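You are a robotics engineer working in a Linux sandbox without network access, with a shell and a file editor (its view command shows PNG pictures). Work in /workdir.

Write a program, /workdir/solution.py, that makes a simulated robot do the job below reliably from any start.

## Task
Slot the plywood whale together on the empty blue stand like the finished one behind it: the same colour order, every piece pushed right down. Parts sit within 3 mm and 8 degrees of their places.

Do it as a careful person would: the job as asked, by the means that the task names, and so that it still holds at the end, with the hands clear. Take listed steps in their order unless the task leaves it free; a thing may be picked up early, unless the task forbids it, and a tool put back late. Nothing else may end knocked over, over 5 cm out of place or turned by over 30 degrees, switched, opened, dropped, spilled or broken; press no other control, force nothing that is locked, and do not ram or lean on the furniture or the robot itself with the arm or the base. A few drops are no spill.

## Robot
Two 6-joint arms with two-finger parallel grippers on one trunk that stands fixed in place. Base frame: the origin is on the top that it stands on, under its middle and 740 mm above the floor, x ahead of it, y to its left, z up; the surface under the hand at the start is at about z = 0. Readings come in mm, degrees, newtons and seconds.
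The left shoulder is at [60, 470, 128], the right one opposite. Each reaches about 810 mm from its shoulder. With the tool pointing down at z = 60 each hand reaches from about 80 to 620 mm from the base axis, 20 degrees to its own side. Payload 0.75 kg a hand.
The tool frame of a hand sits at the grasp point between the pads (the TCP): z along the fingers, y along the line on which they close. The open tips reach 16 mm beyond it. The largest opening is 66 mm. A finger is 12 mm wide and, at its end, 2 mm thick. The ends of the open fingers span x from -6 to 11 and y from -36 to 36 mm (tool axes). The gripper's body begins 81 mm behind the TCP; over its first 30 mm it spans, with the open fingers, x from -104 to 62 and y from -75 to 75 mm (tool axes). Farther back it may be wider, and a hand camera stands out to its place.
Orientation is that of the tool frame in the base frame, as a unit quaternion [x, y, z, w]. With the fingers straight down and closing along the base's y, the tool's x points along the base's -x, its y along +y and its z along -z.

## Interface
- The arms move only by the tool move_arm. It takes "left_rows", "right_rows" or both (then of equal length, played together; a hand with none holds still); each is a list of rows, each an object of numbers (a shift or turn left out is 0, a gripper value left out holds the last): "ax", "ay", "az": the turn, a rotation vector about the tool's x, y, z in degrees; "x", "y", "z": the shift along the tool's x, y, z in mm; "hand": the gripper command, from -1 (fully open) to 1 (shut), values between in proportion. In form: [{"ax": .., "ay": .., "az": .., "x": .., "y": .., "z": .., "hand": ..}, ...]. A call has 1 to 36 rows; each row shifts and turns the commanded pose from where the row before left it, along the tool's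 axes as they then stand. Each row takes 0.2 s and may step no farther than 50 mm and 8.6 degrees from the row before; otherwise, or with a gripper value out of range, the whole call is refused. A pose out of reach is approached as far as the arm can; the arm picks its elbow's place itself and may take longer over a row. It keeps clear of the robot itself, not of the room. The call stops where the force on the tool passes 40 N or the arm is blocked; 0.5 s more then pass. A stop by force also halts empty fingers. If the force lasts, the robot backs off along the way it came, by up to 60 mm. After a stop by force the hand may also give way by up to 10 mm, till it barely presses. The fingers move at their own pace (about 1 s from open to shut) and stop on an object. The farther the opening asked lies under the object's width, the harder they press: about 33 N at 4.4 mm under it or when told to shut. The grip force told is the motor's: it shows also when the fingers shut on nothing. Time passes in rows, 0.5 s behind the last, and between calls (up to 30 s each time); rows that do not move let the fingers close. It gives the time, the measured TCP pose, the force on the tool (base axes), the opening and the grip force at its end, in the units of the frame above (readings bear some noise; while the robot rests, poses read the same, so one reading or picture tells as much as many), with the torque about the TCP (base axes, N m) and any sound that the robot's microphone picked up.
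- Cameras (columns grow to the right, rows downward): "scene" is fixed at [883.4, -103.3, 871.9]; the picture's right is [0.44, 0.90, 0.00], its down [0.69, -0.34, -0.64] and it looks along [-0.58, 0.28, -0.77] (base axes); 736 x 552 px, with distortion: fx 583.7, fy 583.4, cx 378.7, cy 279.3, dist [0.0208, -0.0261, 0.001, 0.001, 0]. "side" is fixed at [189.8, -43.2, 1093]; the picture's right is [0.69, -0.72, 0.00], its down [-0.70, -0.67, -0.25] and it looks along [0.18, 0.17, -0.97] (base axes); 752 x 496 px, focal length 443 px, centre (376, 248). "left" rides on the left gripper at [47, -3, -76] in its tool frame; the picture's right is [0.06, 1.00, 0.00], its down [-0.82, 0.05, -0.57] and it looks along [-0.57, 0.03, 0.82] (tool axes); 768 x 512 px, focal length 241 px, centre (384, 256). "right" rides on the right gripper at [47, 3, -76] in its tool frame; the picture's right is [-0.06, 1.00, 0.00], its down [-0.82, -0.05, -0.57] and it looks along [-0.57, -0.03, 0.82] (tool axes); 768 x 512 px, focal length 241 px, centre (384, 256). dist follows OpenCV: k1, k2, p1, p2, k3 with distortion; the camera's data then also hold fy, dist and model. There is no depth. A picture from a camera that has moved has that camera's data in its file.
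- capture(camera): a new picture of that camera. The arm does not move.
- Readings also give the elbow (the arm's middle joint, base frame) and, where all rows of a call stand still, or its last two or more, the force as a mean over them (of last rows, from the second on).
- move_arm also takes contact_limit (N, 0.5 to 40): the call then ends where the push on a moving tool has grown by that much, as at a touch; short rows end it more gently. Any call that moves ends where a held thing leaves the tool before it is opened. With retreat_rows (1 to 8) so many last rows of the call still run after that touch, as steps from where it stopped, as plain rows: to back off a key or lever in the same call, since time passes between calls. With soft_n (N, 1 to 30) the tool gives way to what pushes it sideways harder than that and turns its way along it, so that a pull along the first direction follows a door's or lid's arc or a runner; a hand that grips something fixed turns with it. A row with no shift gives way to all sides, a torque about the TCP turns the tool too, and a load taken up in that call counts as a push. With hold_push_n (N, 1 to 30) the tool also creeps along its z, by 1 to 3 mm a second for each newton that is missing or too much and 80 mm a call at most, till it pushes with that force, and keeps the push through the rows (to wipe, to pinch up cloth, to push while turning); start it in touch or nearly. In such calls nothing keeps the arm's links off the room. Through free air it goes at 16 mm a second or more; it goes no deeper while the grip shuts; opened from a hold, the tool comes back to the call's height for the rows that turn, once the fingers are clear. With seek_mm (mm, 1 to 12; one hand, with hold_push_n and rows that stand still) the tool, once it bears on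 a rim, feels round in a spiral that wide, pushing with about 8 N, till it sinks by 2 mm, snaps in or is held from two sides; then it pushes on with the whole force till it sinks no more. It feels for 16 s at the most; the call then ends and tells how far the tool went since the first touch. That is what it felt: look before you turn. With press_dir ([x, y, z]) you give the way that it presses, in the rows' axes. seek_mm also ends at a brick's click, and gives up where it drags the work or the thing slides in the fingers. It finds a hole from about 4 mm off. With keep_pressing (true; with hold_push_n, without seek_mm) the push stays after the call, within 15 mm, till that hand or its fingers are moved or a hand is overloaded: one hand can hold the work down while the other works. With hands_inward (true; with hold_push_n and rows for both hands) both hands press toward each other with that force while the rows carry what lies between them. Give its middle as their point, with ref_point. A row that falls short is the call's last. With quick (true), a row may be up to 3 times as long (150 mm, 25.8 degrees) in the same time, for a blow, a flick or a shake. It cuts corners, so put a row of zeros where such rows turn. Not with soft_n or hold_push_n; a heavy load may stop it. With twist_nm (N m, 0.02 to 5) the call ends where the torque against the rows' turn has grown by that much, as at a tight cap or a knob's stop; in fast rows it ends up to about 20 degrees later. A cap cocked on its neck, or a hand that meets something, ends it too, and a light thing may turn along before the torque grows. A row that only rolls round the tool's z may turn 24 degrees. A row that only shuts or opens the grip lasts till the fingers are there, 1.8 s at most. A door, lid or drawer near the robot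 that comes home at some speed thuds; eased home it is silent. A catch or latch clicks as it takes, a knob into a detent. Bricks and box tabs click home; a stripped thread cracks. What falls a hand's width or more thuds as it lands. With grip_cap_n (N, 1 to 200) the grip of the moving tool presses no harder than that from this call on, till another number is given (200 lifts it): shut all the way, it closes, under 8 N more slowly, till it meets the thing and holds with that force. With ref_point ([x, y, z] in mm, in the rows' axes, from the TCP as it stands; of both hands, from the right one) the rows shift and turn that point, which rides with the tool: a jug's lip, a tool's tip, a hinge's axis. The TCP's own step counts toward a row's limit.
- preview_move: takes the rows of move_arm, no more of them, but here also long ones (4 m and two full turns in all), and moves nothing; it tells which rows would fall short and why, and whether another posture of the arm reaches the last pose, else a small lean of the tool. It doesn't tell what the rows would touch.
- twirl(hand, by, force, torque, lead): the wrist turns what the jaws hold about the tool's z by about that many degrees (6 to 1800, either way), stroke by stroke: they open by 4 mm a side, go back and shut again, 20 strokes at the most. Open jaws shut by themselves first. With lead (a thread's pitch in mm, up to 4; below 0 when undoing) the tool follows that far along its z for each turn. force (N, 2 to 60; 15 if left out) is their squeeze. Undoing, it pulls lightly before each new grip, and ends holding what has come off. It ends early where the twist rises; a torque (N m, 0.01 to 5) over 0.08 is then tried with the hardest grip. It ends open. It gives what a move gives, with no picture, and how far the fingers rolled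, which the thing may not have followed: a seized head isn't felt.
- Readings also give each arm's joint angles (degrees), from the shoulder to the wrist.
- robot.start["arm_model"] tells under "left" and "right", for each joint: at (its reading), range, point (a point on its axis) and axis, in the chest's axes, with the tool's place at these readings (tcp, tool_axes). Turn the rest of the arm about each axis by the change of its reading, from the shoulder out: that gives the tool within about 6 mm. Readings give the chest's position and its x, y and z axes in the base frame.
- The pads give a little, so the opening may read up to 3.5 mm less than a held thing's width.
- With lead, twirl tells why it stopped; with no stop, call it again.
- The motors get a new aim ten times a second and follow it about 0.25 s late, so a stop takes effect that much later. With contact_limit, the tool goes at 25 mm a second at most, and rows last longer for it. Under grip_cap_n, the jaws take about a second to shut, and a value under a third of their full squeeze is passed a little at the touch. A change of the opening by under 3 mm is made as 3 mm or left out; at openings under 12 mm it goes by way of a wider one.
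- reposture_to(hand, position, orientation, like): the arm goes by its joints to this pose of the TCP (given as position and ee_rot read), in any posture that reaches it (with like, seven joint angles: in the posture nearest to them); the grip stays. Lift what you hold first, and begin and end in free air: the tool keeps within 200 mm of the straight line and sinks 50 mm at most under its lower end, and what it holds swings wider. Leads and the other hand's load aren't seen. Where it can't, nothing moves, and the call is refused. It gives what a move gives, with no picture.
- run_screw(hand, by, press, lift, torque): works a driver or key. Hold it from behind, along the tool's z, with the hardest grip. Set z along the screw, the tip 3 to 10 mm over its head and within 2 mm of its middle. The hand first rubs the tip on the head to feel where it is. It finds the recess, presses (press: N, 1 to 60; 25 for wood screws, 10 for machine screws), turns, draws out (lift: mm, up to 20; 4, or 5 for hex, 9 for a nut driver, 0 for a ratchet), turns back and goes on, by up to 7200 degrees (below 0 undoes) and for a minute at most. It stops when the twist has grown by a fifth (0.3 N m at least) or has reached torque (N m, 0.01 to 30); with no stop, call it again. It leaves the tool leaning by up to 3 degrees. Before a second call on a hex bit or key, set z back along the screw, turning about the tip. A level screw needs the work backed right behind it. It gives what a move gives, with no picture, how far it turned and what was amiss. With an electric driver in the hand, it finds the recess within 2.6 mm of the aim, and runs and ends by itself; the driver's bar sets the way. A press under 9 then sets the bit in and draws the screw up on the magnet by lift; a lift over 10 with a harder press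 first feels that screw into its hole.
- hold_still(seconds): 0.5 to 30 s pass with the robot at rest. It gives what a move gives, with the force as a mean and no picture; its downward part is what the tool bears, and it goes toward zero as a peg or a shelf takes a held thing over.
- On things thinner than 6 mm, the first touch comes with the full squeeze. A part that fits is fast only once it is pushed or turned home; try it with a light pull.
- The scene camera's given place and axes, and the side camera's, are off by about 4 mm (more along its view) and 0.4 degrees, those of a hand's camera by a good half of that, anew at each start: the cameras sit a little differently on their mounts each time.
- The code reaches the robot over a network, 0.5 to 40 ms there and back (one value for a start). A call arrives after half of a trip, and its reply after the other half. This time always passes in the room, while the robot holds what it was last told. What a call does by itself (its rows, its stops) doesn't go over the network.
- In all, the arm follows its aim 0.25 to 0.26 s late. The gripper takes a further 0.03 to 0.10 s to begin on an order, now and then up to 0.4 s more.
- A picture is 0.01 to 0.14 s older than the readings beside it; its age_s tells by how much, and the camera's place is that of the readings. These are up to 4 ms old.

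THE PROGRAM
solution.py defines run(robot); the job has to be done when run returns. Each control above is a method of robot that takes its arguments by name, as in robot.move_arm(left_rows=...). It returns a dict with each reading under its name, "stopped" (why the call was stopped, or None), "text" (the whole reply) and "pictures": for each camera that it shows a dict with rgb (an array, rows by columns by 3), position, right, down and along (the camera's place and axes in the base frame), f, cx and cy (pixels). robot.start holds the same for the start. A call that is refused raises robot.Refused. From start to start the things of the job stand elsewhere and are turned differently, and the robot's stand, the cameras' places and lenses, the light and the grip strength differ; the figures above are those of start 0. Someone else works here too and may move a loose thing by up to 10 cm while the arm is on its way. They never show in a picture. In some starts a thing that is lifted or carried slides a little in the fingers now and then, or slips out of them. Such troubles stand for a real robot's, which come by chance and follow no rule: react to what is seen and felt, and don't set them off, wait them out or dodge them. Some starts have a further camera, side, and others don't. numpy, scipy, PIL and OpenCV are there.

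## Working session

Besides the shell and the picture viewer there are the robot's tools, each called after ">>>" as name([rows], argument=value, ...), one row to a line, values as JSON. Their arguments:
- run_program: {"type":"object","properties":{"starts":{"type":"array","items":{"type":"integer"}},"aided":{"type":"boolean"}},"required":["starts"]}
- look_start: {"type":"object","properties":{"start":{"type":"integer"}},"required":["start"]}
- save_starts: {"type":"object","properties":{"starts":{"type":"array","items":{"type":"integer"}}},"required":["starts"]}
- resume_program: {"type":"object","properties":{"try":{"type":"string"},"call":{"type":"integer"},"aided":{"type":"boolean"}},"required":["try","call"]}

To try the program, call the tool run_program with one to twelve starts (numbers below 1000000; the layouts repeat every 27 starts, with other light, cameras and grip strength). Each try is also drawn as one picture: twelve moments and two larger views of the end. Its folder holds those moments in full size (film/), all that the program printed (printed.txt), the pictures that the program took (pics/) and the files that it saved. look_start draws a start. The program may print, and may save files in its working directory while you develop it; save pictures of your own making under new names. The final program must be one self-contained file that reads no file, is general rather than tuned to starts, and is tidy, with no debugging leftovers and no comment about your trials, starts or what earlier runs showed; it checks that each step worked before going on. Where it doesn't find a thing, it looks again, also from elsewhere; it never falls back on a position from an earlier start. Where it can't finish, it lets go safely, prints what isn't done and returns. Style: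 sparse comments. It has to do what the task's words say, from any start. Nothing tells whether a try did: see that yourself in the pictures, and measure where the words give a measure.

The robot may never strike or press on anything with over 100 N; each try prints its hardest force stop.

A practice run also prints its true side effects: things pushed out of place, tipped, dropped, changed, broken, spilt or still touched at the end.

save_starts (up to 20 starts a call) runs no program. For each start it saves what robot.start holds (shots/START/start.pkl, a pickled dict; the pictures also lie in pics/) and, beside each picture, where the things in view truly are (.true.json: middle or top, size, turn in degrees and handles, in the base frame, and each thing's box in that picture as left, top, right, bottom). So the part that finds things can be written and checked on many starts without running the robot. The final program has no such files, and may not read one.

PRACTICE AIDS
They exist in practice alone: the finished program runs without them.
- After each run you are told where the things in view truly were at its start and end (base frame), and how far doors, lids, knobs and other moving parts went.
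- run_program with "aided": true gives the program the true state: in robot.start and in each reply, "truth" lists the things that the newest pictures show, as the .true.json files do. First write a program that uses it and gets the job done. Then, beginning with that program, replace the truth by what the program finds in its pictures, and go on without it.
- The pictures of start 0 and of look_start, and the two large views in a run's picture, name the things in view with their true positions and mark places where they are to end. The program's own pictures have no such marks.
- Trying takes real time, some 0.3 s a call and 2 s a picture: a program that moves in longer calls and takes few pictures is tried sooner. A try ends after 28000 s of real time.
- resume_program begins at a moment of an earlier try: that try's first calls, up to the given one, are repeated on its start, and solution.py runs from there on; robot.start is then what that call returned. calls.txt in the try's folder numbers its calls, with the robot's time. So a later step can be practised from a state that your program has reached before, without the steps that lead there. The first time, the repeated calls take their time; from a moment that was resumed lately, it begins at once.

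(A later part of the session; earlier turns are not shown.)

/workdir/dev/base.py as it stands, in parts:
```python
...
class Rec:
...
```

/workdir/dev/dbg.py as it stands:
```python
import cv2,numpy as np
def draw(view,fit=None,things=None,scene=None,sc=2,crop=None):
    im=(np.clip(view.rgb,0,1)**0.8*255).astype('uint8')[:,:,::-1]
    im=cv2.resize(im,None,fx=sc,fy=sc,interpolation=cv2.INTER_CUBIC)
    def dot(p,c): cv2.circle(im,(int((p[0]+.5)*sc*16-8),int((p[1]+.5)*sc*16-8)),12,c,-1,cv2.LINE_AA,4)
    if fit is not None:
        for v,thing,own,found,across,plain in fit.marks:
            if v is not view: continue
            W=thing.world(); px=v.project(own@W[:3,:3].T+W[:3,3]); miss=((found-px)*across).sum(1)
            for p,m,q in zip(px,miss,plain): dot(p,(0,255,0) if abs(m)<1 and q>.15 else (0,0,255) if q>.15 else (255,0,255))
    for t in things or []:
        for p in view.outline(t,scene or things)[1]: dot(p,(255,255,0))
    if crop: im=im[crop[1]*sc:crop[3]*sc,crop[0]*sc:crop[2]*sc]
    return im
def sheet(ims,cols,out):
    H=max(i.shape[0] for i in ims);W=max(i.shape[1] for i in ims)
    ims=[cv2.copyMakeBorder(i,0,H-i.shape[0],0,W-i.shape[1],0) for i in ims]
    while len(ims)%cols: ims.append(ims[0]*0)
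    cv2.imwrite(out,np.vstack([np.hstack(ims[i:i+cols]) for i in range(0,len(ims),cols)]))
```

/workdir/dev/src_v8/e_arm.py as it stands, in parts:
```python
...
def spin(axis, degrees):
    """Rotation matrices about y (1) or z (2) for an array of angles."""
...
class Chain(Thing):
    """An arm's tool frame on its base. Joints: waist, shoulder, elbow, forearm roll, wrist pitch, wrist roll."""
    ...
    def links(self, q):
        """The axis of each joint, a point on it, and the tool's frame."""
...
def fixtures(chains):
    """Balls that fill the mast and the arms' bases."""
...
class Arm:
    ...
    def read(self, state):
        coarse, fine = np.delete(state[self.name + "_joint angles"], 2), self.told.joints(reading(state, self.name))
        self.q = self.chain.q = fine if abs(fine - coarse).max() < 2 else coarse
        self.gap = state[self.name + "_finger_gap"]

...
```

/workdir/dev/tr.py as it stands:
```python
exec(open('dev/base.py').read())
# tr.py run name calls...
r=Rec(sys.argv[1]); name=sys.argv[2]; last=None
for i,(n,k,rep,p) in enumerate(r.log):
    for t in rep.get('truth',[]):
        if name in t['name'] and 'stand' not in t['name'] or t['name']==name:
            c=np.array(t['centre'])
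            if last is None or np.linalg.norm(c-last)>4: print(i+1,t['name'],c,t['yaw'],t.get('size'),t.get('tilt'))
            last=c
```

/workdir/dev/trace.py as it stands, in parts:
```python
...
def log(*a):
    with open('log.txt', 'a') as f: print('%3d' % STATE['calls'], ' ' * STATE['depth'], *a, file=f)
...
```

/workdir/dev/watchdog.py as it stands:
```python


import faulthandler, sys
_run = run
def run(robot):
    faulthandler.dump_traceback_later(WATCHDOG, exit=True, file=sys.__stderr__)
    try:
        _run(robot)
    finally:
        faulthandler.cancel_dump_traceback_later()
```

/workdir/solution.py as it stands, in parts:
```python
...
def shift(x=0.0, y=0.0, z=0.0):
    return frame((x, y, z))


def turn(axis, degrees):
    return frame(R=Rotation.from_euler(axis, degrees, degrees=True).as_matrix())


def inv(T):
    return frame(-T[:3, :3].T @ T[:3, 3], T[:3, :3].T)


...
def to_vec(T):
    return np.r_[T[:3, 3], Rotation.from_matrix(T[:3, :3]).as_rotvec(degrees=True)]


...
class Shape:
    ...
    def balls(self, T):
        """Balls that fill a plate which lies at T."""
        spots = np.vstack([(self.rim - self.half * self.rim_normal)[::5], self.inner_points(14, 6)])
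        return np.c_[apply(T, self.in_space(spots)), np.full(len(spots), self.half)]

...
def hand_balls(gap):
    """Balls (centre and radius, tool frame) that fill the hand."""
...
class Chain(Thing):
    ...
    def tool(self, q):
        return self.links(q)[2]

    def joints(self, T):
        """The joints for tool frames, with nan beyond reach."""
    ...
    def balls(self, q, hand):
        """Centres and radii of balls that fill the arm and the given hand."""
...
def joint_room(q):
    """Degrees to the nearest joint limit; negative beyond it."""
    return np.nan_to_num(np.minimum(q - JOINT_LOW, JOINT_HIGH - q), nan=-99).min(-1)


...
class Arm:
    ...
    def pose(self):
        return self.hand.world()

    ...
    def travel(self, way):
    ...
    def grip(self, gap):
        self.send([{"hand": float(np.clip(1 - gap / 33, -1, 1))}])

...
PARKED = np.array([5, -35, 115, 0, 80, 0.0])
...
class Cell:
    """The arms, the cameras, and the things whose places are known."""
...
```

```bash
cd /workdir; python3 dev/tr.py 022_start8 "yellow" | cut -c1-90 | head -30; awk '$1>=206 && $1<=410' runs/022_start8/log.txt | grep -vE "sweep|  try |missing|sup |look " | cut -c1-170 | awk '!( $1>250 && $1<375)' | head -130
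```

```text
1 yellow whale rib [264. 413.  58.] 90.0 [6.0, 56.0, 99.0] 0
204 yellow whale rib [264. 414.  80.] 90.0 [6.0, 56.0, 99.0] 0
205 yellow whale rib [264. 413. 115.] 90.0 [6.0, 56.0, 99.0] 0
206 yellow whale rib [280. 448. 172.] 89.0 [6.0, 56.0, 99.0] 1
207 yellow whale rib [195. 488.   4.] -31.0 [6.0, 56.0, 99.0] 90
224 yellow whale rib [214. 502.   3.] 32.0 [6.0, 56.0, 99.0] 90
402 yellow whale rib [201. 540.   3.] 121.0 [6.0, 56.0, 99.0] 90
404 yellow whale rib [198. 543.   3.] 90.0 [6.0, 56.0, 99.0] 90
680 yellow whale rib [196. 554.   3.] 146.0 [6.0, 56.0, 99.0] 90
695 yellow whale rib [197. 555.  25.] -144.0 [6.0, 56.0, 99.0] 90
696 yellow whale rib [196. 555.  58.] -125.0 [6.0, 56.0, 99.0] 90
698 yellow whale rib [453. 484. 237.] -171.0 [6.0, 56.0, 99.0] 96
699 yellow whale rib [426.  57. 272.] 143.0 [6.0, 56.0, 99.0] 34
714 yellow whale rib [165. -24. 338.] -177.0 [6.0, 56.0, 99.0] 12
726 yellow whale rib [409. 193. 207.] -75.0 [6.0, 56.0, 99.0] 0
732 yellow whale rib [409. 197. 192.] -75.0 [6.0, 56.0, 99.0] 1
735 yellow whale rib [408. 197. 187.] -75.0 [6.0, 56.0, 99.0] 1
736 yellow whale rib [409. 194. 190.] -75.0 [6.0, 56.0, 99.0] 1
738 yellow whale rib [408. 195. 178.] -75.0 [6.0, 56.0, 99.0] 1
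740 yellow whale rib [408. 195. 144.] -75.0 [6.0, 56.0, 99.0] 0
744 yellow whale rib [408. 195. 135.] -75.0 [6.0, 56.0, 99.0] 1
745 yellow whale rib [408. 195. 127.] -75.0 [6.0, 56.0, 99.0] 1
747 yellow whale rib [408. 195. 114.] -75.0 [6.0, 56.0, 99.0] 1
748 yellow whale rib [408. 195. 102.] -76.0 [6.0, 56.0, 99.0] 1
749 yellow whale rib [409. 195.  92.] -75.0 [6.0, 56.0, 99.0] 1
206     CHAOS drop yellow rib [267.3, 448.1, 212.9]
207     TEXT None clock: 510.4 | left_position: [267.5, 448.1, 213.3] | left_ee_rot: [0.032, 0.987, 0.0, 0.16] | left_ft_force: [-1.9, 1.2, -3.5] | left_mean force: [-2.7
208     STUCK the left arm was stopped: staged drop
208   recover
208    grip 0.0
209     gap 0.0 25.6
209    forget yellow rib
210     > r 7 push miss [ 0.1  0.1 -1.2] [-0.03  0.13 -0.09 -0.46 -0.1   0.23] gap 65.3 F [ 1.  1. -2.] q [ 63   5 126 122  27  57]
211     > r 15 push miss [-0.5  0.4 -1.1] [ 0.07  0.12 -0.06 -0.39 -0.01  0.26] gap 65.3 F [ 1.  1. -1.] q [ 63  -3 119  90  22  92]
211    park left
212      > l 8 free miss [0.8 0.1 0.3] [ 0.05  0.12 -0.12 -0.1  -0.06  0.16] gap 0.0 F [-1. -1. -2.] q [  5 -35 115   0  80   0]
212    park right
214      > r 35 free miss [0.4 0.6 1.7] [ 0.43 -0.05 -0.25 -0.36  0.01  0.54] gap 65.3 F [ 1. -0.  1.] q [  5 -35 115   0  80   1]
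214    park left
214    park right
214   survey yellow rib
215     fallen yellow rib 0.0s [[196 488   4]] 
216     fallen yellow rib 0.1s [[188 488   4]] 
216    next_view
216     grip 66.0
217      gap 65.3 0.1
218      > l 15 free miss [0.1 0.2 1. ] [-0.03 -0.12 -0.13 -0.02  0.1  -0.22] gap 65.3 F [-0.  0. -1.] q [  3 -22 121  -4  98 -27]
219     fallen yellow rib 2.3s [] (array([191., 487.,   3.]), array([0., 0., 1.]), array([-0.24, -0.97,  0.  ]))
219   plan yellow rib
219    0.5s no plan
219   drag yellow rib
219    grip 0.0
220     gap 0.0 25.2
221     > l 27 free miss [0.2 0.2 0.5] [-0.14  0.15 -0.21  0.06  0.27 -0.16] gap 0.0 F [ 2. -1. -1.] q [ -5 -18 145  -1  69  82]
222     > l 6 free miss [-0.3  0.3  0.5] [ 0.13 -0.27  0.1  -0.23  0.03 -0.15] gap 0.0 F [ 2. -0. -1.] q [ -5 -15 149  -2  62  82]
223     > l 5 push miss [1.  0.1 2.7] [ 0.04 -0.49 -0.32 -0.03  0.69 -0.21] gap 0.0 F [ 1. -1. 16.] q [ -6 -13 150  -2  59  82]
224     > l 8 push miss [-6.8 -8.   2.3] [ 0.97 -0.58  0.41  1.36  1.85 -0.53] gap 0.0 F [-12.  -9.  28.] q [-10  -8 145  -2  60  78]
225     > l 8 free miss [-0.1  0.8 -0.3] [-0.1  -0.11  0.13 -0.17 -0.22  0.09] gap 0.0 F [ 2. -0. -1.] q [-10 -12 141  -2  69  78]
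225    forget yellow rib
225   survey yellow rib
226     fallen yellow rib 0.0s [[212 504   4]] 
227     fallen yellow rib 0.1s [[204 504   4]] 
227    next_view
227     grip 66.0
228      gap 65.7 0.0
229      > l 21 free miss [-0.1 -0.  -0.8] [ 0.03 -0.    0.14 -0.04 -0.19  0.04] gap 65.7 F [-1.  0. -1.] q [-16  -8 119   1 106  -2]
230     fallen yellow rib 2.3s [] (array([210., 502.,   3.]), array([0., 0., 1.]), array([-0.25, -0.97,  0.  ]))
230   plan yellow rib
230    0.6s left -90@-0,35 w56 None noseat 
230   pick left yellow rib
231     > l 19 free miss [ 0.7 -0.5  0.9] [ 0.23  0.19 -0.29  0.    0.25 -0.14] gap 65.7 F [5. 1. 0.] q [-17 -33 140   0  74  55]
234     TEXT None clock: 578.6 | left_position: [220.0, 519.6, 63.3] | left_ee_rot: [-0.595, 0.804, 0.003, -0.009] | left_ft_force: [0.9, 0.5, 3.4] | left_ft_torque: [-0.
234     > l 8 free miss [ 0.8  0.1 10.4] [ 0.04 -1.53 -1.34  0.01  2.75  0.17] gap 65.7 F [1. 0. 3.] q [-17 -27 149   0  59  56]
235    take left yellow rib
236      TEXT None clock: 579.9 | left_position: [219.8, 519.6, 63.1] | left_ee_rot: [-0.595, 0.804, 0.003, -0.009] | left_ft_force: [1.2, -0.4, 2.8] | left_ft_torque: [-
236      > l 7 free miss [ 0.6  0.1 30.2] [ 0.04 -5.17 -3.51 -0.01  8.55  0.13] gap 65.7 F [ 1. -0.  3.] q [-17 -27 149   0  59  56]
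237      TEXT None clock: 581.2 | left_position: [215.0, 518.7, 70.0] | left_ee_rot: [-0.596, 0.803, 0.007, -0.02] | left_ft_force: [0.3, -0.5, 3.1] | left_ft_torque: [-0
237      > l 7 free miss [-4.2 -0.7 37. ] [-0.13 -6.18 -4.34 -0.03 11.73  0.13] gap 65.7 F [ 0. -0.  3.] q [-17 -28 148   0  62  56]
238      TEXT None clock: 582.5 | left_position: [208.8, 516.8, 84.4] | left_ee_rot: [-0.596, 0.802, 0.013, -0.037] | left_ft_force: [0.6, 0.1, 3.3] | left_ft_torque: [-0
238      > l 8 free miss [-10.4  -2.6  51.3] [-0.14 -7.81 -6.32 -0.04 17.41  0.19] gap 65.7 F [1. 0. 3.] q [-17 -30 146   0  68  56]
239      TEXT None clock: 584.5 | left_position: [200.9, 513.9, 100.2] | left_ee_rot: [-0.596, 0.801, 0.02, -0.056] | left_ft_force: [0.1, -0.7, 3.0] | left_ft_torque: [-
239      > l 10 free miss [-18.4  -5.5  66.9] [ 0.04 -9.54 -8.39 -0.06 23.53  0.44] gap 65.7 F [ 0. -1.  3.] q [-17 -31 144   0  74  56]
240      TEXT None clock: 587.8 | left_position: [194.0, 512.9, 100.6] | left_ee_rot: [-0.593, 0.802, 0.023, -0.071] | left_ft_force: [0.7, -0.5, 3.2] | left_ft_torque: [
240      > l 13 free miss [-25.3  -6.4  67.2] [-0.58 -9.7  -8.2   0.07 25.24 -0.57] gap 65.7 F [ 1. -0.  3.] q [-18 -32 144   0  76  55]
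241      TEXT None clock: 592.4 | left_position: [181.7, 508.9, 99.0] | left_ee_rot: [-0.594, 0.798, 0.034, -0.096] | left_ft_force: [3.1, 0.3, 2.8] | left_ft_torque: [-0
241      > l 23 push miss [-37.6 -10.4  81.4] [ -0.28 -13.21  -8.95  -0.1   32.63   0.15] gap 65.7 F [3. 0. 3.] q [-18 -32 145   0  78  56]
242      > l 17 free miss [-42.5 -11.8  80.4] [ -0.25 -13.45  -8.46  -0.16  33.37  -0.16] gap 65.7 F [-2. -1. -2.] q [-18 -32 146   0  79  55]
243      > l 17 free miss [-46.7 -13.8  79.9] [ -0.21 -13.76  -8.03   0.01  34.06  -0.1 ] gap 65.7 F [-3. -2. -2.] q [-18 -32 146   0  80  56]
243     grip 0.0
244      gap 0.0 24.7
244     grip 66.0
245      gap 66.0 0.0
245     STUCK the yellow rib isn't in the fingers
245   recover
246     > l 8 push miss [-20.7  -6.6  86.9] [  0.14   1.27 -15.19   0.02  25.78   0.44] gap 66.0 F [1. 0. 3.] q [-17 -32 124   0 113  57]
246    park left
247      TEXT None clock: 609.6 | left_position: [164.0, 501.2, 272.3] | left_ee_rot: [-0.575, 0.773, 0.09, -0.252] | left_ft_force: [-3.0, -1.0, -4.1] | left_ft_torque: 
247      > l 23 free miss [-136.3   53.9   -3.9] [-21.84   7.05  -1.31   0.09  45.3   56.48] gap 66.0 F [-3. -1. -4.] q [-17 -28 114   0 125  56]
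247    park right
247    park left
248      TEXT None clock: 610.3 | left_position: [164.2, 501.2, 272.9] | left_ee_rot: [-0.575, 0.773, 0.091, -0.252] | left_ft_force: [-4.0, 0.2, -3.3] | left_ft_torque: 
249      > l 23 free miss [-136.4   54.9   -3.4] [-22.6    7.21  -1.44   0.29  45.5   56.29] gap 66.0 F [-1. -0. -2.] q [-18 -28 114   0 125  56]
249    park right
249   plan yellow rib
249    0.7s left -90@-0,35 w56 None noseat 
249   pick left yellow rib
250     TEXT None clock: 612.5 | left_position: [164.1, 501.7, 272.7] | left_ee_rot: [-0.58, 0.769, 0.086, -0.255] | left_ft_force: [-0.4, 0.0, 0.3] | left_ft_torque: [0.
250     > l 14 free miss [-55.7 -17.6 147.8] [ -0.36   5.71 -27.14   0.43  51.43   0.98] gap 66.0 F [-0.  0.  0.] q [-18 -28 114   0 125  57]
375      TEXT None clock: 723.4 | left_position: [67.6, 348.2, 89.9] | left_ee_rot: [-0.333, 0.908, -0.02, -0.252] | left_ft_force: [0.9, 0.4, -2.6] | left_ft_torque: [0.
375      > l 52 free miss [-172.4   17.3  -27.8] [-19.17  -6.63   8.91  58.96  23.27  -1.18] gap 22.1 F [ 1.  0. -3.] q [ 40 -39 156  27  78  71]
376      TEXT None clock: 724.4 | left_position: [50.2, 341.0, 100.3] | left_ee_rot: [-0.366, 0.88, -0.022, -0.3] | left_ft_force: [3.4, -4.5, 0.0] | left_ft_torque: [-0.
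377      TEXT None clock: 725.5 | left_position: [55.7, 344.9, 95.0] | left_ee_rot: [-0.348, 0.895, -0.023, -0.278] | left_ft_force: [-0.7, 0.5, 2.9] | left_ft_torque: [-
377      > l 38 free miss [-184.4   14.   -22.8] [-18.79  -8.08   9.67  62.01  24.89   0.91] gap 22.1 F [-1.  0.  3.] q [ 40 -40 156  30  80  73]
378      TEXT None clock: 726.2 | left_position: [55.3, 345.2, 94.6] | left_ee_rot: [-0.353, 0.893, -0.019, -0.278] | left_ft_force: [1.7, -1.1, 1.2] | left_ft_torque: [-
379      TEXT None clock: 727.0 | left_position: [55.2, 345.4, 94.4] | left_ee_rot: [-0.35, 0.894, -0.02, -0.278] | left_ft_force: [2.8, -2.6, 2.0] | left_ft_torque: [0.0
379      > l 40 free miss [-184.9   14.5  -23.4] [-18.62  -7.97   9.74  61.91  24.86   1.32] gap 22.1 F [ 3. -3.  2.] q [ 41 -40 157  30  80  74]
380      TEXT None clock: 727.7 | left_position: [55.1, 345.5, 94.3] | left_ee_rot: [-0.35, 0.894, -0.02, -0.278] | left_ft_force: [2.6, -2.1, 1.3] | left_ft_torque: [-0.
381      TEXT None clock: 728.4 | left_position: [55.0, 345.6, 94.2] | left_ee_rot: [-0.35, 0.894, -0.02, -0.278] | left_ft_force: [2.1, -2.0, 0.5] | left_ft_torque: [0.0
381      > l 40 free miss [-185.1   14.7  -23.6] [-18.64  -8.03   9.81  61.91  24.86   1.31] gap 22.1 F [ 2. -2.  0.] q [ 41 -40 157  30  80  74]
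382      TEXT None clock: 729.2 | left_position: [55.0, 345.6, 94.1] | left_ee_rot: [-0.35, 0.894, -0.02, -0.278] | left_ft_force: [2.5, -1.5, 1.3] | left_ft_torque: [-0.
383      TEXT None clock: 729.9 | left_position: [54.6, 345.8, 94.0] | left_ee_rot: [-0.351, 0.894, -0.02, -0.278] | left_ft_force: [2.0, -2.1, 0.0] | left_ft_torque: [0.
383      > l 40 free miss [-185.5   14.9  -23.8] [-18.59  -8.16   9.91  61.93  24.84   1.47] gap 22.1 F [ 2. -2.  0.] q [ 41 -41 157  30  80  74]
384      TEXT None clock: 730.6 | left_position: [54.5, 345.9, 94.0] | left_ee_rot: [-0.351, 0.894, -0.019, -0.278] | left_ft_force: [2.7, -1.6, 0.4] | left_ft_torque: [-
385      TEXT None clock: 731.4 | left_position: [54.5, 345.9, 93.9] | left_ee_rot: [-0.351, 0.894, -0.019, -0.278] | left_ft_force: [2.6, -1.7, 1.0] | left_ft_torque: [0
385      > l 59 free miss [-193.6   15.1  -10. ] [-16.16 -10.78   8.6   63.25  29.33   1.04] gap 22.1 F [ 3. -2.  1.] q [ 41 -40 157  30  80  74]
386      TEXT None clock: 732.1 | left_position: [54.4, 346.0, 93.8] | left_ee_rot: [-0.351, 0.894, -0.019, -0.278] | left_ft_force: [1.4, -2.0, 1.8] | left_ft_torque: [-
387      TEXT None clock: 732.9 | left_position: [54.4, 346.0, 93.8] | left_ee_rot: [-0.351, 0.894, -0.019, -0.278] | left_ft_force: [2.3, -2.2, 1.3] | left_ft_torque: [-
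387      > l 40 free miss [-193.7   15.2  -10.1] [-16.16 -10.81   8.63  63.25  29.33   1.03] gap 22.1 F [ 2. -2.  1.] q [ 41 -40 157  30  80  74]
388      TEXT None clock: 733.6 | left_position: [54.3, 346.1, 93.7] | left_ee_rot: [-0.351, 0.894, -0.019, -0.278] | left_ft_force: [1.7, -1.8, 1.1] | left_ft_torque: [-
389      TEXT None clock: 734.3 | left_position: [54.3, 346.1, 93.7] | left_ee_rot: [-0.351, 0.894, -0.019, -0.278] | left_ft_force: [1.5, -2.5, 0.5] | left_ft_torque: [0
389      > l 40 free miss [-193.8   15.3  -10.2] [-16.17 -10.84   8.67  63.24  29.32   1.03] gap 22.1 F [ 2. -2.  0.] q [ 41 -40 157  30  80  74]
389     grip 0.0
390      gap 0.0 25.0
390     grip 22.0
391      gap 22.1 0.3
391     STUCK the orange rib isn't in the fingers
391   recover
392     TEXT None clock: 737.3 | left_position: [54.2, 346.3, 93.6] | left_ee_rot: [-0.351, 0.894, -0.019, -0.278] | left_ft_force: [-0.6, 1.0, 1.2] | left_ft_torque: [-0
392     > l 7 push miss [-17.   -8.5 -30.6] [ 7.83  1.24  5.8   2.67 -9.61  3.05] gap 22.1 F [-1.  1.  1.] q [ 41 -41 157  30  80  74]
392    park left
393      TEXT None clock: 738.1 | left_position: [54.2, 346.3, 93.5] | left_ee_rot: [-0.35, 0.894, -0.018, -0.278] | left_ft_force: [-1.2, 1.9, 0.0] | left_ft_torque: [-0
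393      > l 21 free miss [-246.6 -104.2 -181.6] [35.74 -5.39 41.75 29.75 -0.29 73.86] gap 22.1 F [-1.  2.  0.] q [ 41 -40 157  30  80  74]
393    park right
393    park left
394      TEXT None clock: 743.2 | left_position: [21.8, 223.1, 76.7] | left_ee_rot: [-0.493, 0.772, -0.096, -0.389] | left_ft_force: [1.0, -6.4, -2.3] | left_ft_torque: [
394      > l 21 free miss [-279.3 -226.7 -198.3] [ 60.91  13.71  42.64  68.57 -33.14  79.75] gap 22.1 F [ 1. -6. -2.] q [ 66 -21 158  69  47  80]
394    park right
394   plan orange rib
394    0.5s left 30@16,86 w6 None  
394   pick left orange rib
394    grip 66.0
395     gap 65.3 0.0
396     TEXT None clock: 748.2 | left_position: [137.1, -95.4, 119.3] | left_ee_rot: [0.723, -0.243, 0.251, 0.596] | left_ft_force: [-0.6, 5.3, 3.0] | left_ft_torque: [0.
397     TEXT None clock: 748.9 | left_position: [135.4, -96.0, 119.5] | left_ee_rot: [0.722, -0.244, 0.249, 0.597] | left_ft_force: [0.4, -0.3, 1.6] | left_ft_torque: [0.
397     > l 26 free miss [ -99.6 -424.6  -87.3] [ 18.14  62.68 -18.29 198.99 -34.11  -9.83] gap 65.3 F [ 0. -0.  2.] q [ 81  24 115 171  40  54]
```

```bash
cd /workdir; cat > /tmp/t.py <<'EOF'
exec(open('dev/base.py').read())
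r=Rec('022_start8')
for i in (233,235,236,246,247,374,375,393,395,401):
    n,k,rep,p=r.log[i]; t=rep['text'].split('\n')
    print(i+1,len(next(iter(k.values()))),rep['stopped'],[l for l in t if not l.startswith(('left_','right_','clock','chest'))][:3], [k for k in rep if not k.startswith(('left_','right_'))])
EOF
python3 /tmp/t.py | cut -c1-900; echo; grep -l "TEXT" runs/021*/log.txt runs/016*/log.txt runs/015*/log.txt
```

```text
234 11 None ["left hand out of reach, approached as far as the arm can: row 7 (row 7: the arm would meet the robot's body; short by 5.0 mm and 0.0 degrees)", "left joints allow a turn about the tool's z of: [120.0, 0.0]"] ['stopped', 'text', 'clock', 'left hand out of reach, approached as far as the arm can', "left joints allow a turn about the tool's z of", 'chest position', 'chest axes', 'truth']
236 10 None ["left hand out of reach, approached as far as the arm can: row 1 (row 1: the arm would meet the robot's body; short by 4.0 mm and 1.0 degrees)", "left joints allow a turn about the tool's z of: [120.0, 0.0]"] ['stopped', 'text', 'clock', 'left hand out of reach, approached as far as the arm can', "left joints allow a turn about the tool's z of", 'chest position', 'chest axes', 'truth']
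237 10 None ["left hand out of reach, approached as far as the arm can: row 4 (row 4: the arm would meet the robot's body; short by 4.0 mm and 0.0 degrees)", "left joints allow a turn about the tool's z of: [120.0, 0.0]"] ['stopped', 'text', 'clock', 'left hand out of reach, approached as far as the arm can', "left joints allow a turn about the tool's z of", 'chest position', 'chest axes', 'truth']
247 28 None ['left hand out of reach, approached as far as the arm can: row 2 (row 2: joint 5 at its end (1 is at the shoulder); short by 6.0 mm and 1.0 degrees)', "left joints allow a turn about the tool's z of: [230.0, -110.0]"] ['stopped', 'text', 'clock', 'left hand out of reach, approached as far as the arm can', "left joints allow a turn about the tool's z of", 'chest position', 'chest axes', 'truth']
248 36 None ['left hand out of reach, approached as far as the arm can: row 1 (row 1: joint 5 at its end (1 is at the shoulder); short by 14.0 mm and 7.0 degrees)', "left joints allow a turn about the tool's z of: [230.0, -110.0]"] ['stopped', 'text', 'clock', 'left hand out of reach, approached as far as the arm can', "left joints allow a turn about the tool's z of", 'chest position', 'chest axes', 'truth']
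375 31 None ["left hand out of reach, approached as far as the arm can: row 22 (row 22: the arm would meet the robot's body; short by 4.0 mm and 2.0 degrees)", "left joints allow a turn about the tool's z of: [0.0, -50.0]"] ['stopped', 'text', 'clock', 'left hand out of reach, approached as far as the arm can', "left joints allow a turn about the tool's z of", 'chest position', 'chest axes', 'truth']
376 36 None ["left hand out of reach, approached as far as the arm can: row 2 (row 2: the arm would meet the robot's body; short by 21.0 mm and 7.0 degrees)", "left joints allow a turn about the tool's z of: [200.0, -40.0]"] ['stopped', 'text', 'clock', 'left hand out of reach, approached as far as the arm can', "left joints allow a turn about the tool's z of", 'chest position', 'chest axes', 'truth']
394 34 None ["left hand out of reach, approached as far as the arm can: row 23 (row 23: the arm would meet the robot's body; short by 10.0 mm and 2.0 degrees)", "left joints allow a turn about the tool's z of: [250.0, 0.0]"] ['stopped', 'text', 'clock', 'left hand out of reach, approached as far as the arm can', "left joints allow a turn about the tool's z of", 'chest position', 'chest axes', 'truth']
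396 36 None ["left hand out of reach, approached as far as the arm can: row 13 (row 13: the arm would meet the robot's body; short by 9.0 mm and 3.0 degrees)", "left joints allow a turn about the tool's z of: [230.0, 0.0]"] ['stopped', 'text', 'clock', 'left hand out of reach, approached as far as the arm can', "left joints allow a turn about the tool's z of", 'chest position', 'chest axes', 'truth']
402 36 None ["left joints allow a turn about the tool's z of: [190.0, -150.0]"] ['stopped', 'text', 'clock', "left joints allow a turn about the tool's z of", 'chest position', 'chest axes', 'truth']

runs/015_start21/log.txt
runs/015_start26/log.txt
```

```bash
cd /workdir; cat dev/build.sh; cat > dev/exp6.py <<'EOF'


import pickle, re
def run(robot):
    cell = Cell(robot); rng = np.random.default_rng(int(abs(robot.start['pictures']['scene']['position'][0]) * 1000)); out = []
    for arm in cell.arms:
        arm.travel([arm.q, PARKED])
    for arm in cell.arms:
        for gap in (66, 22):
            arm.grip(gap); done = 0
            for _ in range(20000):
                mast = rng.random() < 0.4
                c = np.array([0, 0, 0]) if mast else arm.told.parent.pose[:3, 3] * [1, 1, 0]
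                T = shift(*(c + rng.uniform((-120, -260, 15), (260, 260, 330 if mast else 200)))) @ turn('z', rng.uniform(-180, 180)) @ turn('y', 180 - abs(rng.normal(0, 40))) @ turn('z', rng.uniform(-180, 180))
                q = arm.told.joints(T)
                if joint_room(q) < 2: continue
                own = np.column_stack(arm.told.balls(q, hand_balls(gap)))
                fix = np.vstack([cell.fixtures, own[:2]]); own = own[6:]
                g = (cdist(own[:, :3], fix[:, :3]) - own[:, 3:] - fix[:, 3]).min()
                if not -45 < g < 25: continue
                path = np.linspace(arm.aim, q, 37)
                path = arm.aim + (q - arm.aim) * (1 - np.linspace(1, 0, 37)[:, None] ** 1.5)
                P = arm.told.tool(path)
                rows = [dict(zip(("x", "y", "z", "ax", "ay", "az"), to_vec(inv(a) @ b).tolist())) for a, b in zip(P, P[1:])]
                try: r = robot.preview_move(**{arm.name + '_rows': rows})
                except robot.Refused as e:
                    print(e); continue
                if not out or done == 3: print(r)
                out.append((arm.name, gap, path, r['text'])); done += 1
                if done >= 90: break
    pickle.dump(out, open('probe.pkl', 'wb'))
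EOF
dev/build.sh 1500 src/[a-g]_*.py dev/exp6.py; python3 -c "import ast;ast.parse(open('solution.py').read())"
```

```text
#!/bin/bash
# build.sh seconds files...
cd /workdir; T=$1; shift; cat "$@" dev/watchdog.py | sed "s/WATCHDOG/$T/" > solution.py; python3 -m py_compile solution.py && wc -l solution.py; grep -n "while " solution.py
true
1318 solution.py
```

>>> run_program(starts=[3], aided=true)

```text
start 3: the program ran to its end; ended at 29 s after 366 calls; force stops 0; side effects: none; picture: runs/023_start3/film.png
truly, at the start (base frame, mm): blue whale stand middle [297.0, -10.0, 12.0], turned 74.0 degrees; whale body middle [137.0, 20.0, 78.0], turned 106.0 degrees; red whale rib middle [131.0, -244.0, 61.0], turned 115.0 degrees; orange whale rib middle [379.0, 226.0, 60.0], turned 90.0 degrees; yellow whale rib middle [379.0, 310.0, 58.0], turned 90.0 degrees; green whale rib middle [167.0, -320.0, 54.0], turned 115.0 degrees; blue whale rib middle [379.0, 184.0, 48.0], turned 90.0 degrees; purple whale rib middle [113.0, -206.0, 43.0], turned 115.0 degrees; whale tail middle [149.0, -282.0, 43.0], turned 115.0 degrees; whale spout middle [379.0, 268.0, 43.0], turned 90.0 degrees; grooved block middle [379.0, 247.0, 11.0], turned 90.0 degrees; grooved rail middle [141.0, 5.0, 11.0], turned 106.0 degrees; grooved block middle [140.0, -263.0, 11.0], turned 115.0 degrees; finished whale model middle [-89.0, -228.0, 92.0], turned 121.0 degrees
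truly, at the end (base frame, mm): blue whale stand middle [297.0, -10.0, 12.0], turned 74.0 degrees; whale body middle [137.0, 20.0, 78.0], turned 106.0 degrees; red whale rib middle [131.0, -244.0, 61.0], turned 115.0 degrees; orange whale rib middle [379.0, 226.0, 60.0], turned 90.0 degrees; yellow whale rib middle [379.0, 310.0, 58.0], turned 90.0 degrees; green whale rib middle [167.0, -320.0, 54.0], turned 115.0 degrees; blue whale rib middle [379.0, 184.0, 48.0], turned 90.0 degrees; purple whale rib middle [113.0, -206.0, 43.0], turned 115.0 degrees; whale tail middle [149.0, -282.0, 43.0], turned 115.0 degrees; whale spout middle [379.0, 268.0, 43.0], turned 90.0 degrees; grooved block middle [379.0, 247.0, 11.0], turned 90.0 degrees; grooved block middle [140.0, -263.0, 11.0], turned 115.0 degrees
89.0]}, {'name': 'purple whale rib', 'centre': [113.0, -206.0, 43.0], 'size': [6.0, 44.0, 70.0], 'yaw': 115.0, 'tilt': 0, 'foot_top_z': [8.0, 78.0]}, {'name': 'whale tail', 'centre': [149.0, -282.0, 43.0], 'size': [6.0, 87.0, 71.0], 'yaw': 115.0, 'tilt': 0, 'foot_top_z': [8.0, 79.0]}, {'name': 'whale spout', 'centre': [379.0, 268.0, 43.0], 'size': [6.0, 54.0, 71.0], 'yaw': 90.0, 'tilt': 0, 'foot_top_z': [8.0, 79.0]}, {'name': 'grooved block', 'centre': [379.0, 247.0, 11.0], 'size': [176.0, 84.0, 22.0], 'yaw': 90.0, 'tilt': 0, 'foot_top_z': [0.0, 22.0]}, {'name': 'grooved block', 'centre': [140.0, -263.0, 11.0], 'size': [176.0, 84.0, 22.0], 'yaw': 115.0, 'tilt': 0, 'foot_top_z': [0.0, 22.0]}], 'pictures': {}}
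{'stopped': None, 'text': 'every row is in reach', 'every row is in reach': '', 'truth': [{'name': 'blue whale stand', 'centre': [297.0, -10.0, 12.0], 'size': [220.0, 90.0, 24.0], 'yaw': 74.0, 'tilt': 0, 'foot_top_z': [0.0, 24.0]}, {'name': 'whale body', 'centre': [137.0, 20.0, 78.0], 'size': [278.0, 6.0, 139.0], 'yaw': 106.0, 'tilt': 0, 'foot_top_z': [8.0, 147.0]}, {'name': 'red whale rib', 'centre': [131.0, -244.0, 61.0], 'size': [6.0, 58.0, 106.0], 'yaw': 115.0, 'tilt': 0, 'foot_top_z': [8.0, 114.0]}, {'name': 'orange whale rib', 'centre': [379.0, 226.0, 60.0], 'size': [6.0, 58.0, 104.0], 'yaw': 90.0, 'tilt': 0, 'foot_top_z': [8.0, 113.0]}, {'name': 'yellow whale rib', 'centre': [379.0, 310.0, 58.0], 'size': [6.0, 56.0, 99.0], 'yaw': 90.0, 'tilt': 0, 'foot_top_z': [8.0, 107.0]}, {'name': 'green whale rib', 'centre': [167.0, -320.0, 54.0], 'size': [6.0, 53.0, 91.0], 'yaw': 115.0, 'tilt': 0, 'foot_top_z': [8.0, 99.0]}, {'name': 'blue whale rib', 'centre': [379.0, 184.0, 48.0], 'size': [6.0, 49.0, 81.0], 'yaw': 90.0, 'tilt': 0, 'foot_top_z': [8.0, 89.0]}, {'name': 'purple whale rib', 'centre': [113.0, -206.0, 43.0], 'size': [6.0, 44.0, 70.0], 'yaw': 115.0, 'tilt': 0, 'foot_top_z': [8.0, 78.0]}, {'name': 'whale tail', 'centre': [149.0, -282.0, 43.0], 'size': [6.0, 87.0, 71.0], 'yaw': 115.0, 'tilt': 0, 'foot_top_z': [8.0, 79.0]}, {'name': 'whale spout', 'centre': [379.0, 268.0, 43.0], 'size': [6.0, 54.0, 71.0], 'yaw': 90.0, 'tilt': 0, 'foot_top_z': [8.0, 79.0]}, {'name': 'grooved block', 'centre': [379.0, 247.0, 11.0], 'size': [176.0, 84.0, 22.0], 'yaw': 90.0, 'tilt': 0, 'foot_top_z': [0.0, 22.0]}, {'name': 'grooved block', 'centre': [140.0, -263.0, 11.0], 'size': [176.0, 84.0, 22.0], 'yaw': 115.0, 'tilt': 0, 'foot_top_z': [0.0, 22.0]}], 'pictures': {}}
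```

```bash
cd /workdir; cat > /tmp/t.py <<'EOF'
import pickle,re,collections
exec(''.join(open(f'src/{n}').read() for n in ['a_geom.py','b_shape.py','c_kit.py','d_vision.py','e_arm.py']))
np.set_printoptions(precision=0,suppress=True,linewidth=200)
out=pickle.load(open('runs/023_start3/probe.pkl','rb'))
print(collections.Counter(re.sub(r'[\d.]+','#',o[3])[:150] for o in out).most_common(6))
ch={'left':Chain(np.array([60,470,128.])),'right':Chain(np.array([60,-470,128.]))}
fix=fixtures(ch.values()); nm=29
def gaps(c,q,gap):
    own=np.column_stack(c.balls(q,hand_balls(gap))); r=[]
    base=fix[nm:]; tur=base[base[:,3]>30]; plate=base[base[:,3]<30]
    for a in (own[10:],own[5:10]):
      for f in (fix[:2],fix[2:nm],tur,plate):
        r.append((cdist(a[:,:3],f[:,:3])-a[:,3:]-f[:,3]).min())
    a=own[10:]; sh=c.parent.pose[:3,3]; el=c.links(q)[1][2]; up=sh+(el-sh)*np.linspace(0.1,0.9,9)[:,None]
    r.append((cdist(a[:,:3],up)-a[:,3:]).min())
    return np.array(r)
ok=[];bad=[]
for name,gap,path,text in out:
    m=re.search(r"row (\d+): ([^;]*); short by ([\d.]+)",text); k=int(m[1]) if m else 37
    ok+=[gaps(ch[name],q,gap) for q in path[max(1,k-12):k]]
    if m: bad.append((gaps(ch[name],path[k],gap),m[2][:24],float(m[3]),path[k],gap))
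ok=np.array(ok); print('hand:mastfoot mast turret plate | fore: same | hand-upper axis'); print('least ok',ok.min(0), np.percentile(ok,1,axis=0))
bad.sort(key=lambda b:-min(b[0][:8].min(),b[0][8]-40))
for b in bad[:22]: print(*b)
print(len(bad))
EOF
python3 /tmp/t.py
```

```text
[('every row is in reach', 305), ("left hand would fall short: row #, #, #, #, #, # (row #: the arm would meet the robot's body; short by # mm and # degrees; no clear posture reaches th", 5), ("left hand would fall short: row #, #, #, #, #, #, #, # (row #: the arm would meet the robot's body; short by # mm and # degrees; no clear posture reac", 5), ("right hand would fall short: row #, # (row #: the arm would meet the robot's body; short by # mm and # degrees; no clear posture reaches the last pose", 4), ("right hand would fall short: row #, #, #, #, #, #, #, # (row #: the arm would meet the robot's body; short by # mm and # degrees; no clear posture rea", 4), ("left hand would fall short: row #, #, #, #, #, #, #, #, #, #, # (row #: the arm would meet the robot's body; short by # mm and # degrees; no clear pos", 3)]
hand:mastfoot mast turret plate | fore: same | hand-upper axis
least ok [  0. -22. -19.  -4.  38.  -6.  75. 142.  42.] [ 21.   8.  -1.  33. 147.  76.  92. 173.  59.]
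[508. 516.  47.  63. 502. 442. 143. 244. 105.] the arm would meet the r 4.0 [-40. -21. 141.   1.  82. -91.] 22
[155. 130.  43.  52. 198. 164. 167. 227. 121.] the arm would meet the r 5.0 [ 93.   3. 132.   1.  97.  86.] 22
[465. 476.  40.  53. 483. 418. 128. 238.  99.] the arm would meet the r 3.0 [ -31.  -27.  145.    6.   70. -104.] 66
[243. 274.  35.  37. 290. 301. 169. 206. 128.] the arm would meet the r 7.0 [ 50.  13. 131.  -5.  94. -18.] 66
[349. 383.  46.  34. 451. 439. 144. 210. 124.] the arm would meet the r 3.0 [ 12.  -4. 140.  16.  75.  46.] 66
[197. 199.  33.  49. 268. 233. 141. 225. 108.] the arm would meet the r 4.0 [ 88. -13. 141. -11.  79. -72.] 66
[334. 372.  33.  38. 490. 491. 129. 155. 104.] the arm would meet the r 4.0 [ -4.  13. 143.  35.  78. 105.] 22
[458. 477.  30.  46. 600. 586. 120. 137.  79.] the arm would meet the r 2.0 [ -67.   16.  145.   33.  108. -116.] 22
[220. 221.  30.  56. 354. 321. 125. 239.  99.] the arm would meet the r 8.0 [ 66. -30. 146.  -4.  80. -42.] 22
[517. 537.  28.  44. 500. 440. 123. 221.  96.] the arm would meet the r 10.0 [-98. -21. 146.  11.  76. -60.] 66
[498. 515.  26.  62. 490. 426. 133. 241.  95.] the arm would meet the r 11.0 [-109.  -25.  144.    0.   87.   -0.] 22
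[314. 314.  25.  58. 431. 410. 121. 243.  87.] the arm would meet the r 6.0 [  25.  -35.  147.    4.   71. -113.] 66
[472. 490.  24.  56. 503. 445. 100. 187.  96.] the arm would meet the r 3.0 [-129.  -15.  152.   28.   39.  126.] 22
[208. 209.  38.  23. 262. 225. 152. 204. 127.] the arm would meet the r 9.0 [131.   3. 137.  -7.  77. -81.] 66
[475. 497.  23.  52. 570. 517. 168. 225. 123.] the arm would meet the r 8.0 [-128.    5.  132.  -11.   93. -109.] 66
[510. 523.  23.  37. 449. 387. 105. 223.  84.] the arm would meet the r 11.0 [-90. -33. 151.   0.  68.  24.] 66
[524. 545.  37.  22. 519. 462. 123. 209. 118.] the arm would meet the r 8.0 [-102.  -15.  146.   -8.   67.  -36.] 66
[510. 515.  21.  53. 453. 390. 118. 237.  84.] the arm would meet the r 10.0 [-97. -34. 148.   3.  71. 109.] 66
[243. 235.  21.  57. 380. 346. 115. 243.  84.] the arm would meet the r 3.0 [ 66. -39. 149.  -1.  70. -72.] 66
[489. 502.  19.  61. 515. 465. 143. 228.  94.] the arm would meet the r 6.0 [-26. -13. 141. -10.  95.  44.] 22
[234. 207.  19.  63. 302. 247. 142. 243.  80.] the arm would meet the r 5.0 [103. -21. 141.  10.  94. 113.] 66
[413. 450.  19.  18. 497. 450.  86. 174.  91.] the arm would meet the r 4.0 [-29. -14. 155.  28.  63. -40.] 22
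55
```

```bash
cd /workdir; cat >> /tmp/t.py <<'EOF'
print()
def local(c,q,gap,frame_kind):
    own=np.column_stack(c.balls(q,hand_balls(gap)))[10:]; sh=c.parent.pose[:3,3]*[1,1,0]
    R=spin(2,c.sign*q[0]) if frame_kind else np.eye(3)
    return np.c_[(own[:,:3]-sh)@R,own[:,3]]
OK=[];BAD=[]
for name,gap,path,text in out:
    m=re.search(r"row (\d+): ([^;]*); short by ([\d.]+)",text); k=int(m[1]) if m else 37
    OK+=[(ch[name],q,gap) for q in path[max(1,k-6):k]]
    if m and 'meet' in m[2]:
        g=gaps(ch[name],path[k],gap)
        if min(g[0],g[1],g[5])>10: BAD.append((ch[name],path[k],gap))
print(len(OK),len(BAD))
O=[local(*o,1) for o in OK]; B=[local(*o,1) for o in BAD]
O=[o for o in O if np.linalg.norm(o[:,:2],axis=1).min()<200]
cands=np.mgrid[-20:101:10,-60:61:20,0:221:20].reshape(3,-1).T
dO=np.array([(cdist(cands,o[:,:3])-o[:,3]).min(1) for o in O]); dB=np.array([(cdist(cands,o[:,:3])-o[:,3]).min(1) for o in B])
left=np.ones(len(B),bool)
for it in range(3):
    r=np.percentile(dO,1.5,axis=0)+6; cov=((dB<r)&left[:,None]).sum(0); k=cov.argmax(); print(cands[k],r[k],cov[k]); left&=dB[:,k]>=r[k]
for b,l in zip(B,left):
    d=np.hypot(b[:,0],b[:,1])-b[:,3]; k=d.argmin(); print(int(l),b[k],end=' ; ')
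# which ball
EOF
python3 /tmp/t.py | tail -6
```

```text
2160 32
[50  0 40] 76.48186424749774 22
[-20   0  60] 111.17240812231249 7
[ 80 -60  60] 50.70882283981298 2
0 [ 85. -11. 191.  20.] ; 0 [ 27.   1. 314.  42.] ; 0 [124. -27. 103.  10.] ; 0 [ 65.  -9. 226.  20.] ; 0 [ 76. -33. 179.  10.] ; 0 [106. -13. 188.  20.] ; 0 [114.  -6.  96.  10.] ; 0 [ 27.  20. 273.  19.] ; 0 [ 50.  -9. 194.  19.] ; 0 [ 86. -10. 162.  14.] ; 0 [ 87.   0. 195.  20.] ; 0 [ 38.  42. 242.  20.] ; 0 [110.  -3.  89.   2.] ; 0 [100. -33. 196.  20.] ; 0 [ 73.  37. 107.   2.] ; 0 [ 14.  -6. 252.  14.] ; 0 [ 15.  21. 285.  20.] ; 0 [ 87. -38. 117.  14.] ; 0 [107. -16. 101.   6.] ; 0 [107.   2. 152.  19.] ; 0 [111. -23.  44.   2.] ; 0 [ 90.  40. 129.  10.] ; 0 [ 50.  20. 183.  20.] ; 0 [107.  11.  67.   2.] ; 0 [ 82.  10. 193.  20.] ; 0 [111. -52.  95.   2.] ; 0 [115. -21.  91.  19.] ; 0 [104. -21. 120.  19.] ; 0 [ 93.  12. 201.  14.] ; 0 [ 83.  56. 132.  10.] ; 1 [112.  -6. 207.  20.] ; 0 [ 33.  36. 180.  19.] ; 
```

```bash
cd /workdir; cat >> /tmp/t.py <<'EOF'
print()
for kind in (0,1):
  O=[local(*o,kind) for o in OK]; B=[local(*o,kind) for o in BAD]; O=[o for o in O if np.linalg.norm(o[:,:2],axis=1).min()<200]
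  for c in [(0,0,0),(0,0,30),(0,0,60),(0,0,90),(0,0,120),(20,0,60),(40,0,60),(40,0,90),(40,0,120)]:
    dO=np.array([(cdist([c],o[:,:3])-o[:,3]).min() for o in O]); dB=np.array([(cdist([c],o[:,:3])-o[:,3]).min() for o in B])
    print(kind,c,'ok',np.percentile(dO,[0,2,10,25,50]),'bad',np.percentile(dB,[0,25,50,75,90,100]))
# per-part of hand
B=[local(*o,1) for o in BAD]
for b,o in zip(B,BAD):
    T=o[0].tool(o[1]); sh=o[0].parent.pose[:3,3]*[1,1,0]; R=spin(2,o[0].sign*o[1][0]); print((T[:3,3]-sh)@R, o[1][1:5],o[2], end=' | ')
EOF
python3 /tmp/t.py | tail -19
```

```text
0 (0, 0, 0) ok [103. 127. 143. 162. 194.] bad [105. 126. 130. 139. 145. 156.]
0 (0, 0, 30) ok [ 99. 111. 127. 143. 176.] bad [ 99. 112. 113. 121. 127. 137.]
0 (0, 0, 60) ok [ 80.  94. 110. 128. 158.] bad [ 76.  95. 103. 108. 116. 126.]
0 (0, 0, 90) ok [ 63.  75.  92. 115. 145.] bad [ 59.  81.  94. 105. 113. 121.]
0 (0, 0, 120) ok [ 39.  57.  76. 102. 138.] bad [ 44.  66.  87. 102. 118. 125.]
0 (20, 0, 60) ok [ 70.  85. 106. 124. 154.] bad [ 75.  93.  99. 105. 116. 144.]
0 (40, 0, 60) ok [ 61.  75. 101. 121. 150.] bad [ 60.  86.  96. 115. 126. 162.]
0 (40, 0, 90) ok [ 41.  59.  83. 107. 137.] bad [ 43.  72.  86. 101. 120. 158.]
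0 (40, 0, 120) ok [ 23.  41.  66.  95. 127.] bad [ 34.  60.  82.  99. 120. 160.]
1 (0, 0, 0) ok [103. 127. 143. 162. 194.] bad [105. 126. 130. 139. 145. 156.]
1 (0, 0, 30) ok [ 99. 111. 127. 143. 176.] bad [ 99. 112. 113. 121. 127. 137.]
1 (0, 0, 60) ok [ 80.  94. 110. 128. 158.] bad [ 76.  95. 103. 108. 116. 126.]
1 (0, 0, 90) ok [ 63.  75.  92. 115. 145.] bad [ 59.  81.  94. 105. 113. 121.]
1 (0, 0, 120) ok [ 39.  57.  76. 102. 138.] bad [ 44.  66.  87. 102. 118. 125.]
1 (20, 0, 60) ok [ 67.  80.  98. 112. 144.] bad [ 64.  82.  87.  93.  98. 109.]
1 (40, 0, 60) ok [ 49.  69.  83.  98. 131.] bad [ 56.  67.  70.  78.  82. 101.]
1 (40, 0, 90) ok [ 34.  49.  68.  84. 114.] bad [30. 56. 62. 69. 76. 87.]
1 (40, 0, 120) ok [ 19.  34.  52.  70. 104.] bad [17. 44. 52. 64. 80. 89.]
[137. -11.  89.] [-34. 148.   3.  71.] 66 | [ 90. -35. 122.] [-73. 156.  10.  79.] 66 | [150. -54.  50.] [ -4. 140.  16.  75.] 66 | [ 92. -22. 117.] [-36. 146.   6.  89.] 66 | [ 96. -35. 117.] [-21. 141.  10.  94.] 66 | [154. -19.  85.] [-27. 145.   6.  70.] 66 | [145.  26.  48.] [-15. 146.  -8.  67.] 66 | [ 38. -27. 161.] [-49. 144.   8. 107.] 66 | [ 60. 112. 111.] [-15. 151. -34.  93.] 66 | [130.  -0.  73.] [-33. 151.   0.  68.] 66 | [143. -14.  96.] [-35. 147.   4.  71.] 66 | [ 52.  65. 131.] [-41. 149. -19.  97.] 22 | [129.  -3.  88.] [  3. 132.   1.  97.] 22 | [118.  13.  94.] [-30. 146.  -4.  80.] 22 | [ 94.  33. 106.] [-13. 141. -10.  95.] 22 | [ 22. -54. 165.] [-50. 146.  17. 110.] 22 | [ 29.  15. 172.] [-49. 142.  -5. 111.] 22 | [111. -84.  33.] [-14. 155.  28.  63.] 22 | [137. -37.  72.] [-13. 141. -11.  79.] 66 | [100. -85.  33.] [ 12. 143. -25.  81.] 66 | [147. -25.  35.] [  3. 137.  -7.  77.] 66 | [123.  36.  73.] [-21. 146.  11.  76.] 66 | [117.  55.  98.] [-48. 154.  17.  71.] 66 | [132.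 -17.  59.] [ 13. 131.  -5.  94.] 66 | [142.  -4.  98.] [-39. 149.  -1.  70.] 66 | [141. -39.  78.] [  5. 132. -11.  93.] 66 | [119. 113.  30.] [ 13. 143.  35.  78.] 22 | [211.  60.  27.] [-15. 152.  28.  39.] 22 | [103.   0. 102.] [-25. 144.   0.  87.] 22 | [ 65. 103. 122.] [ 16. 145.  33. 108.] 22 | [132.   2.  96.] [-21. 141.   1.  82.] 22 | [140.  -7.  64.] [-40. 156.  -2.  58.] 22 | 
```

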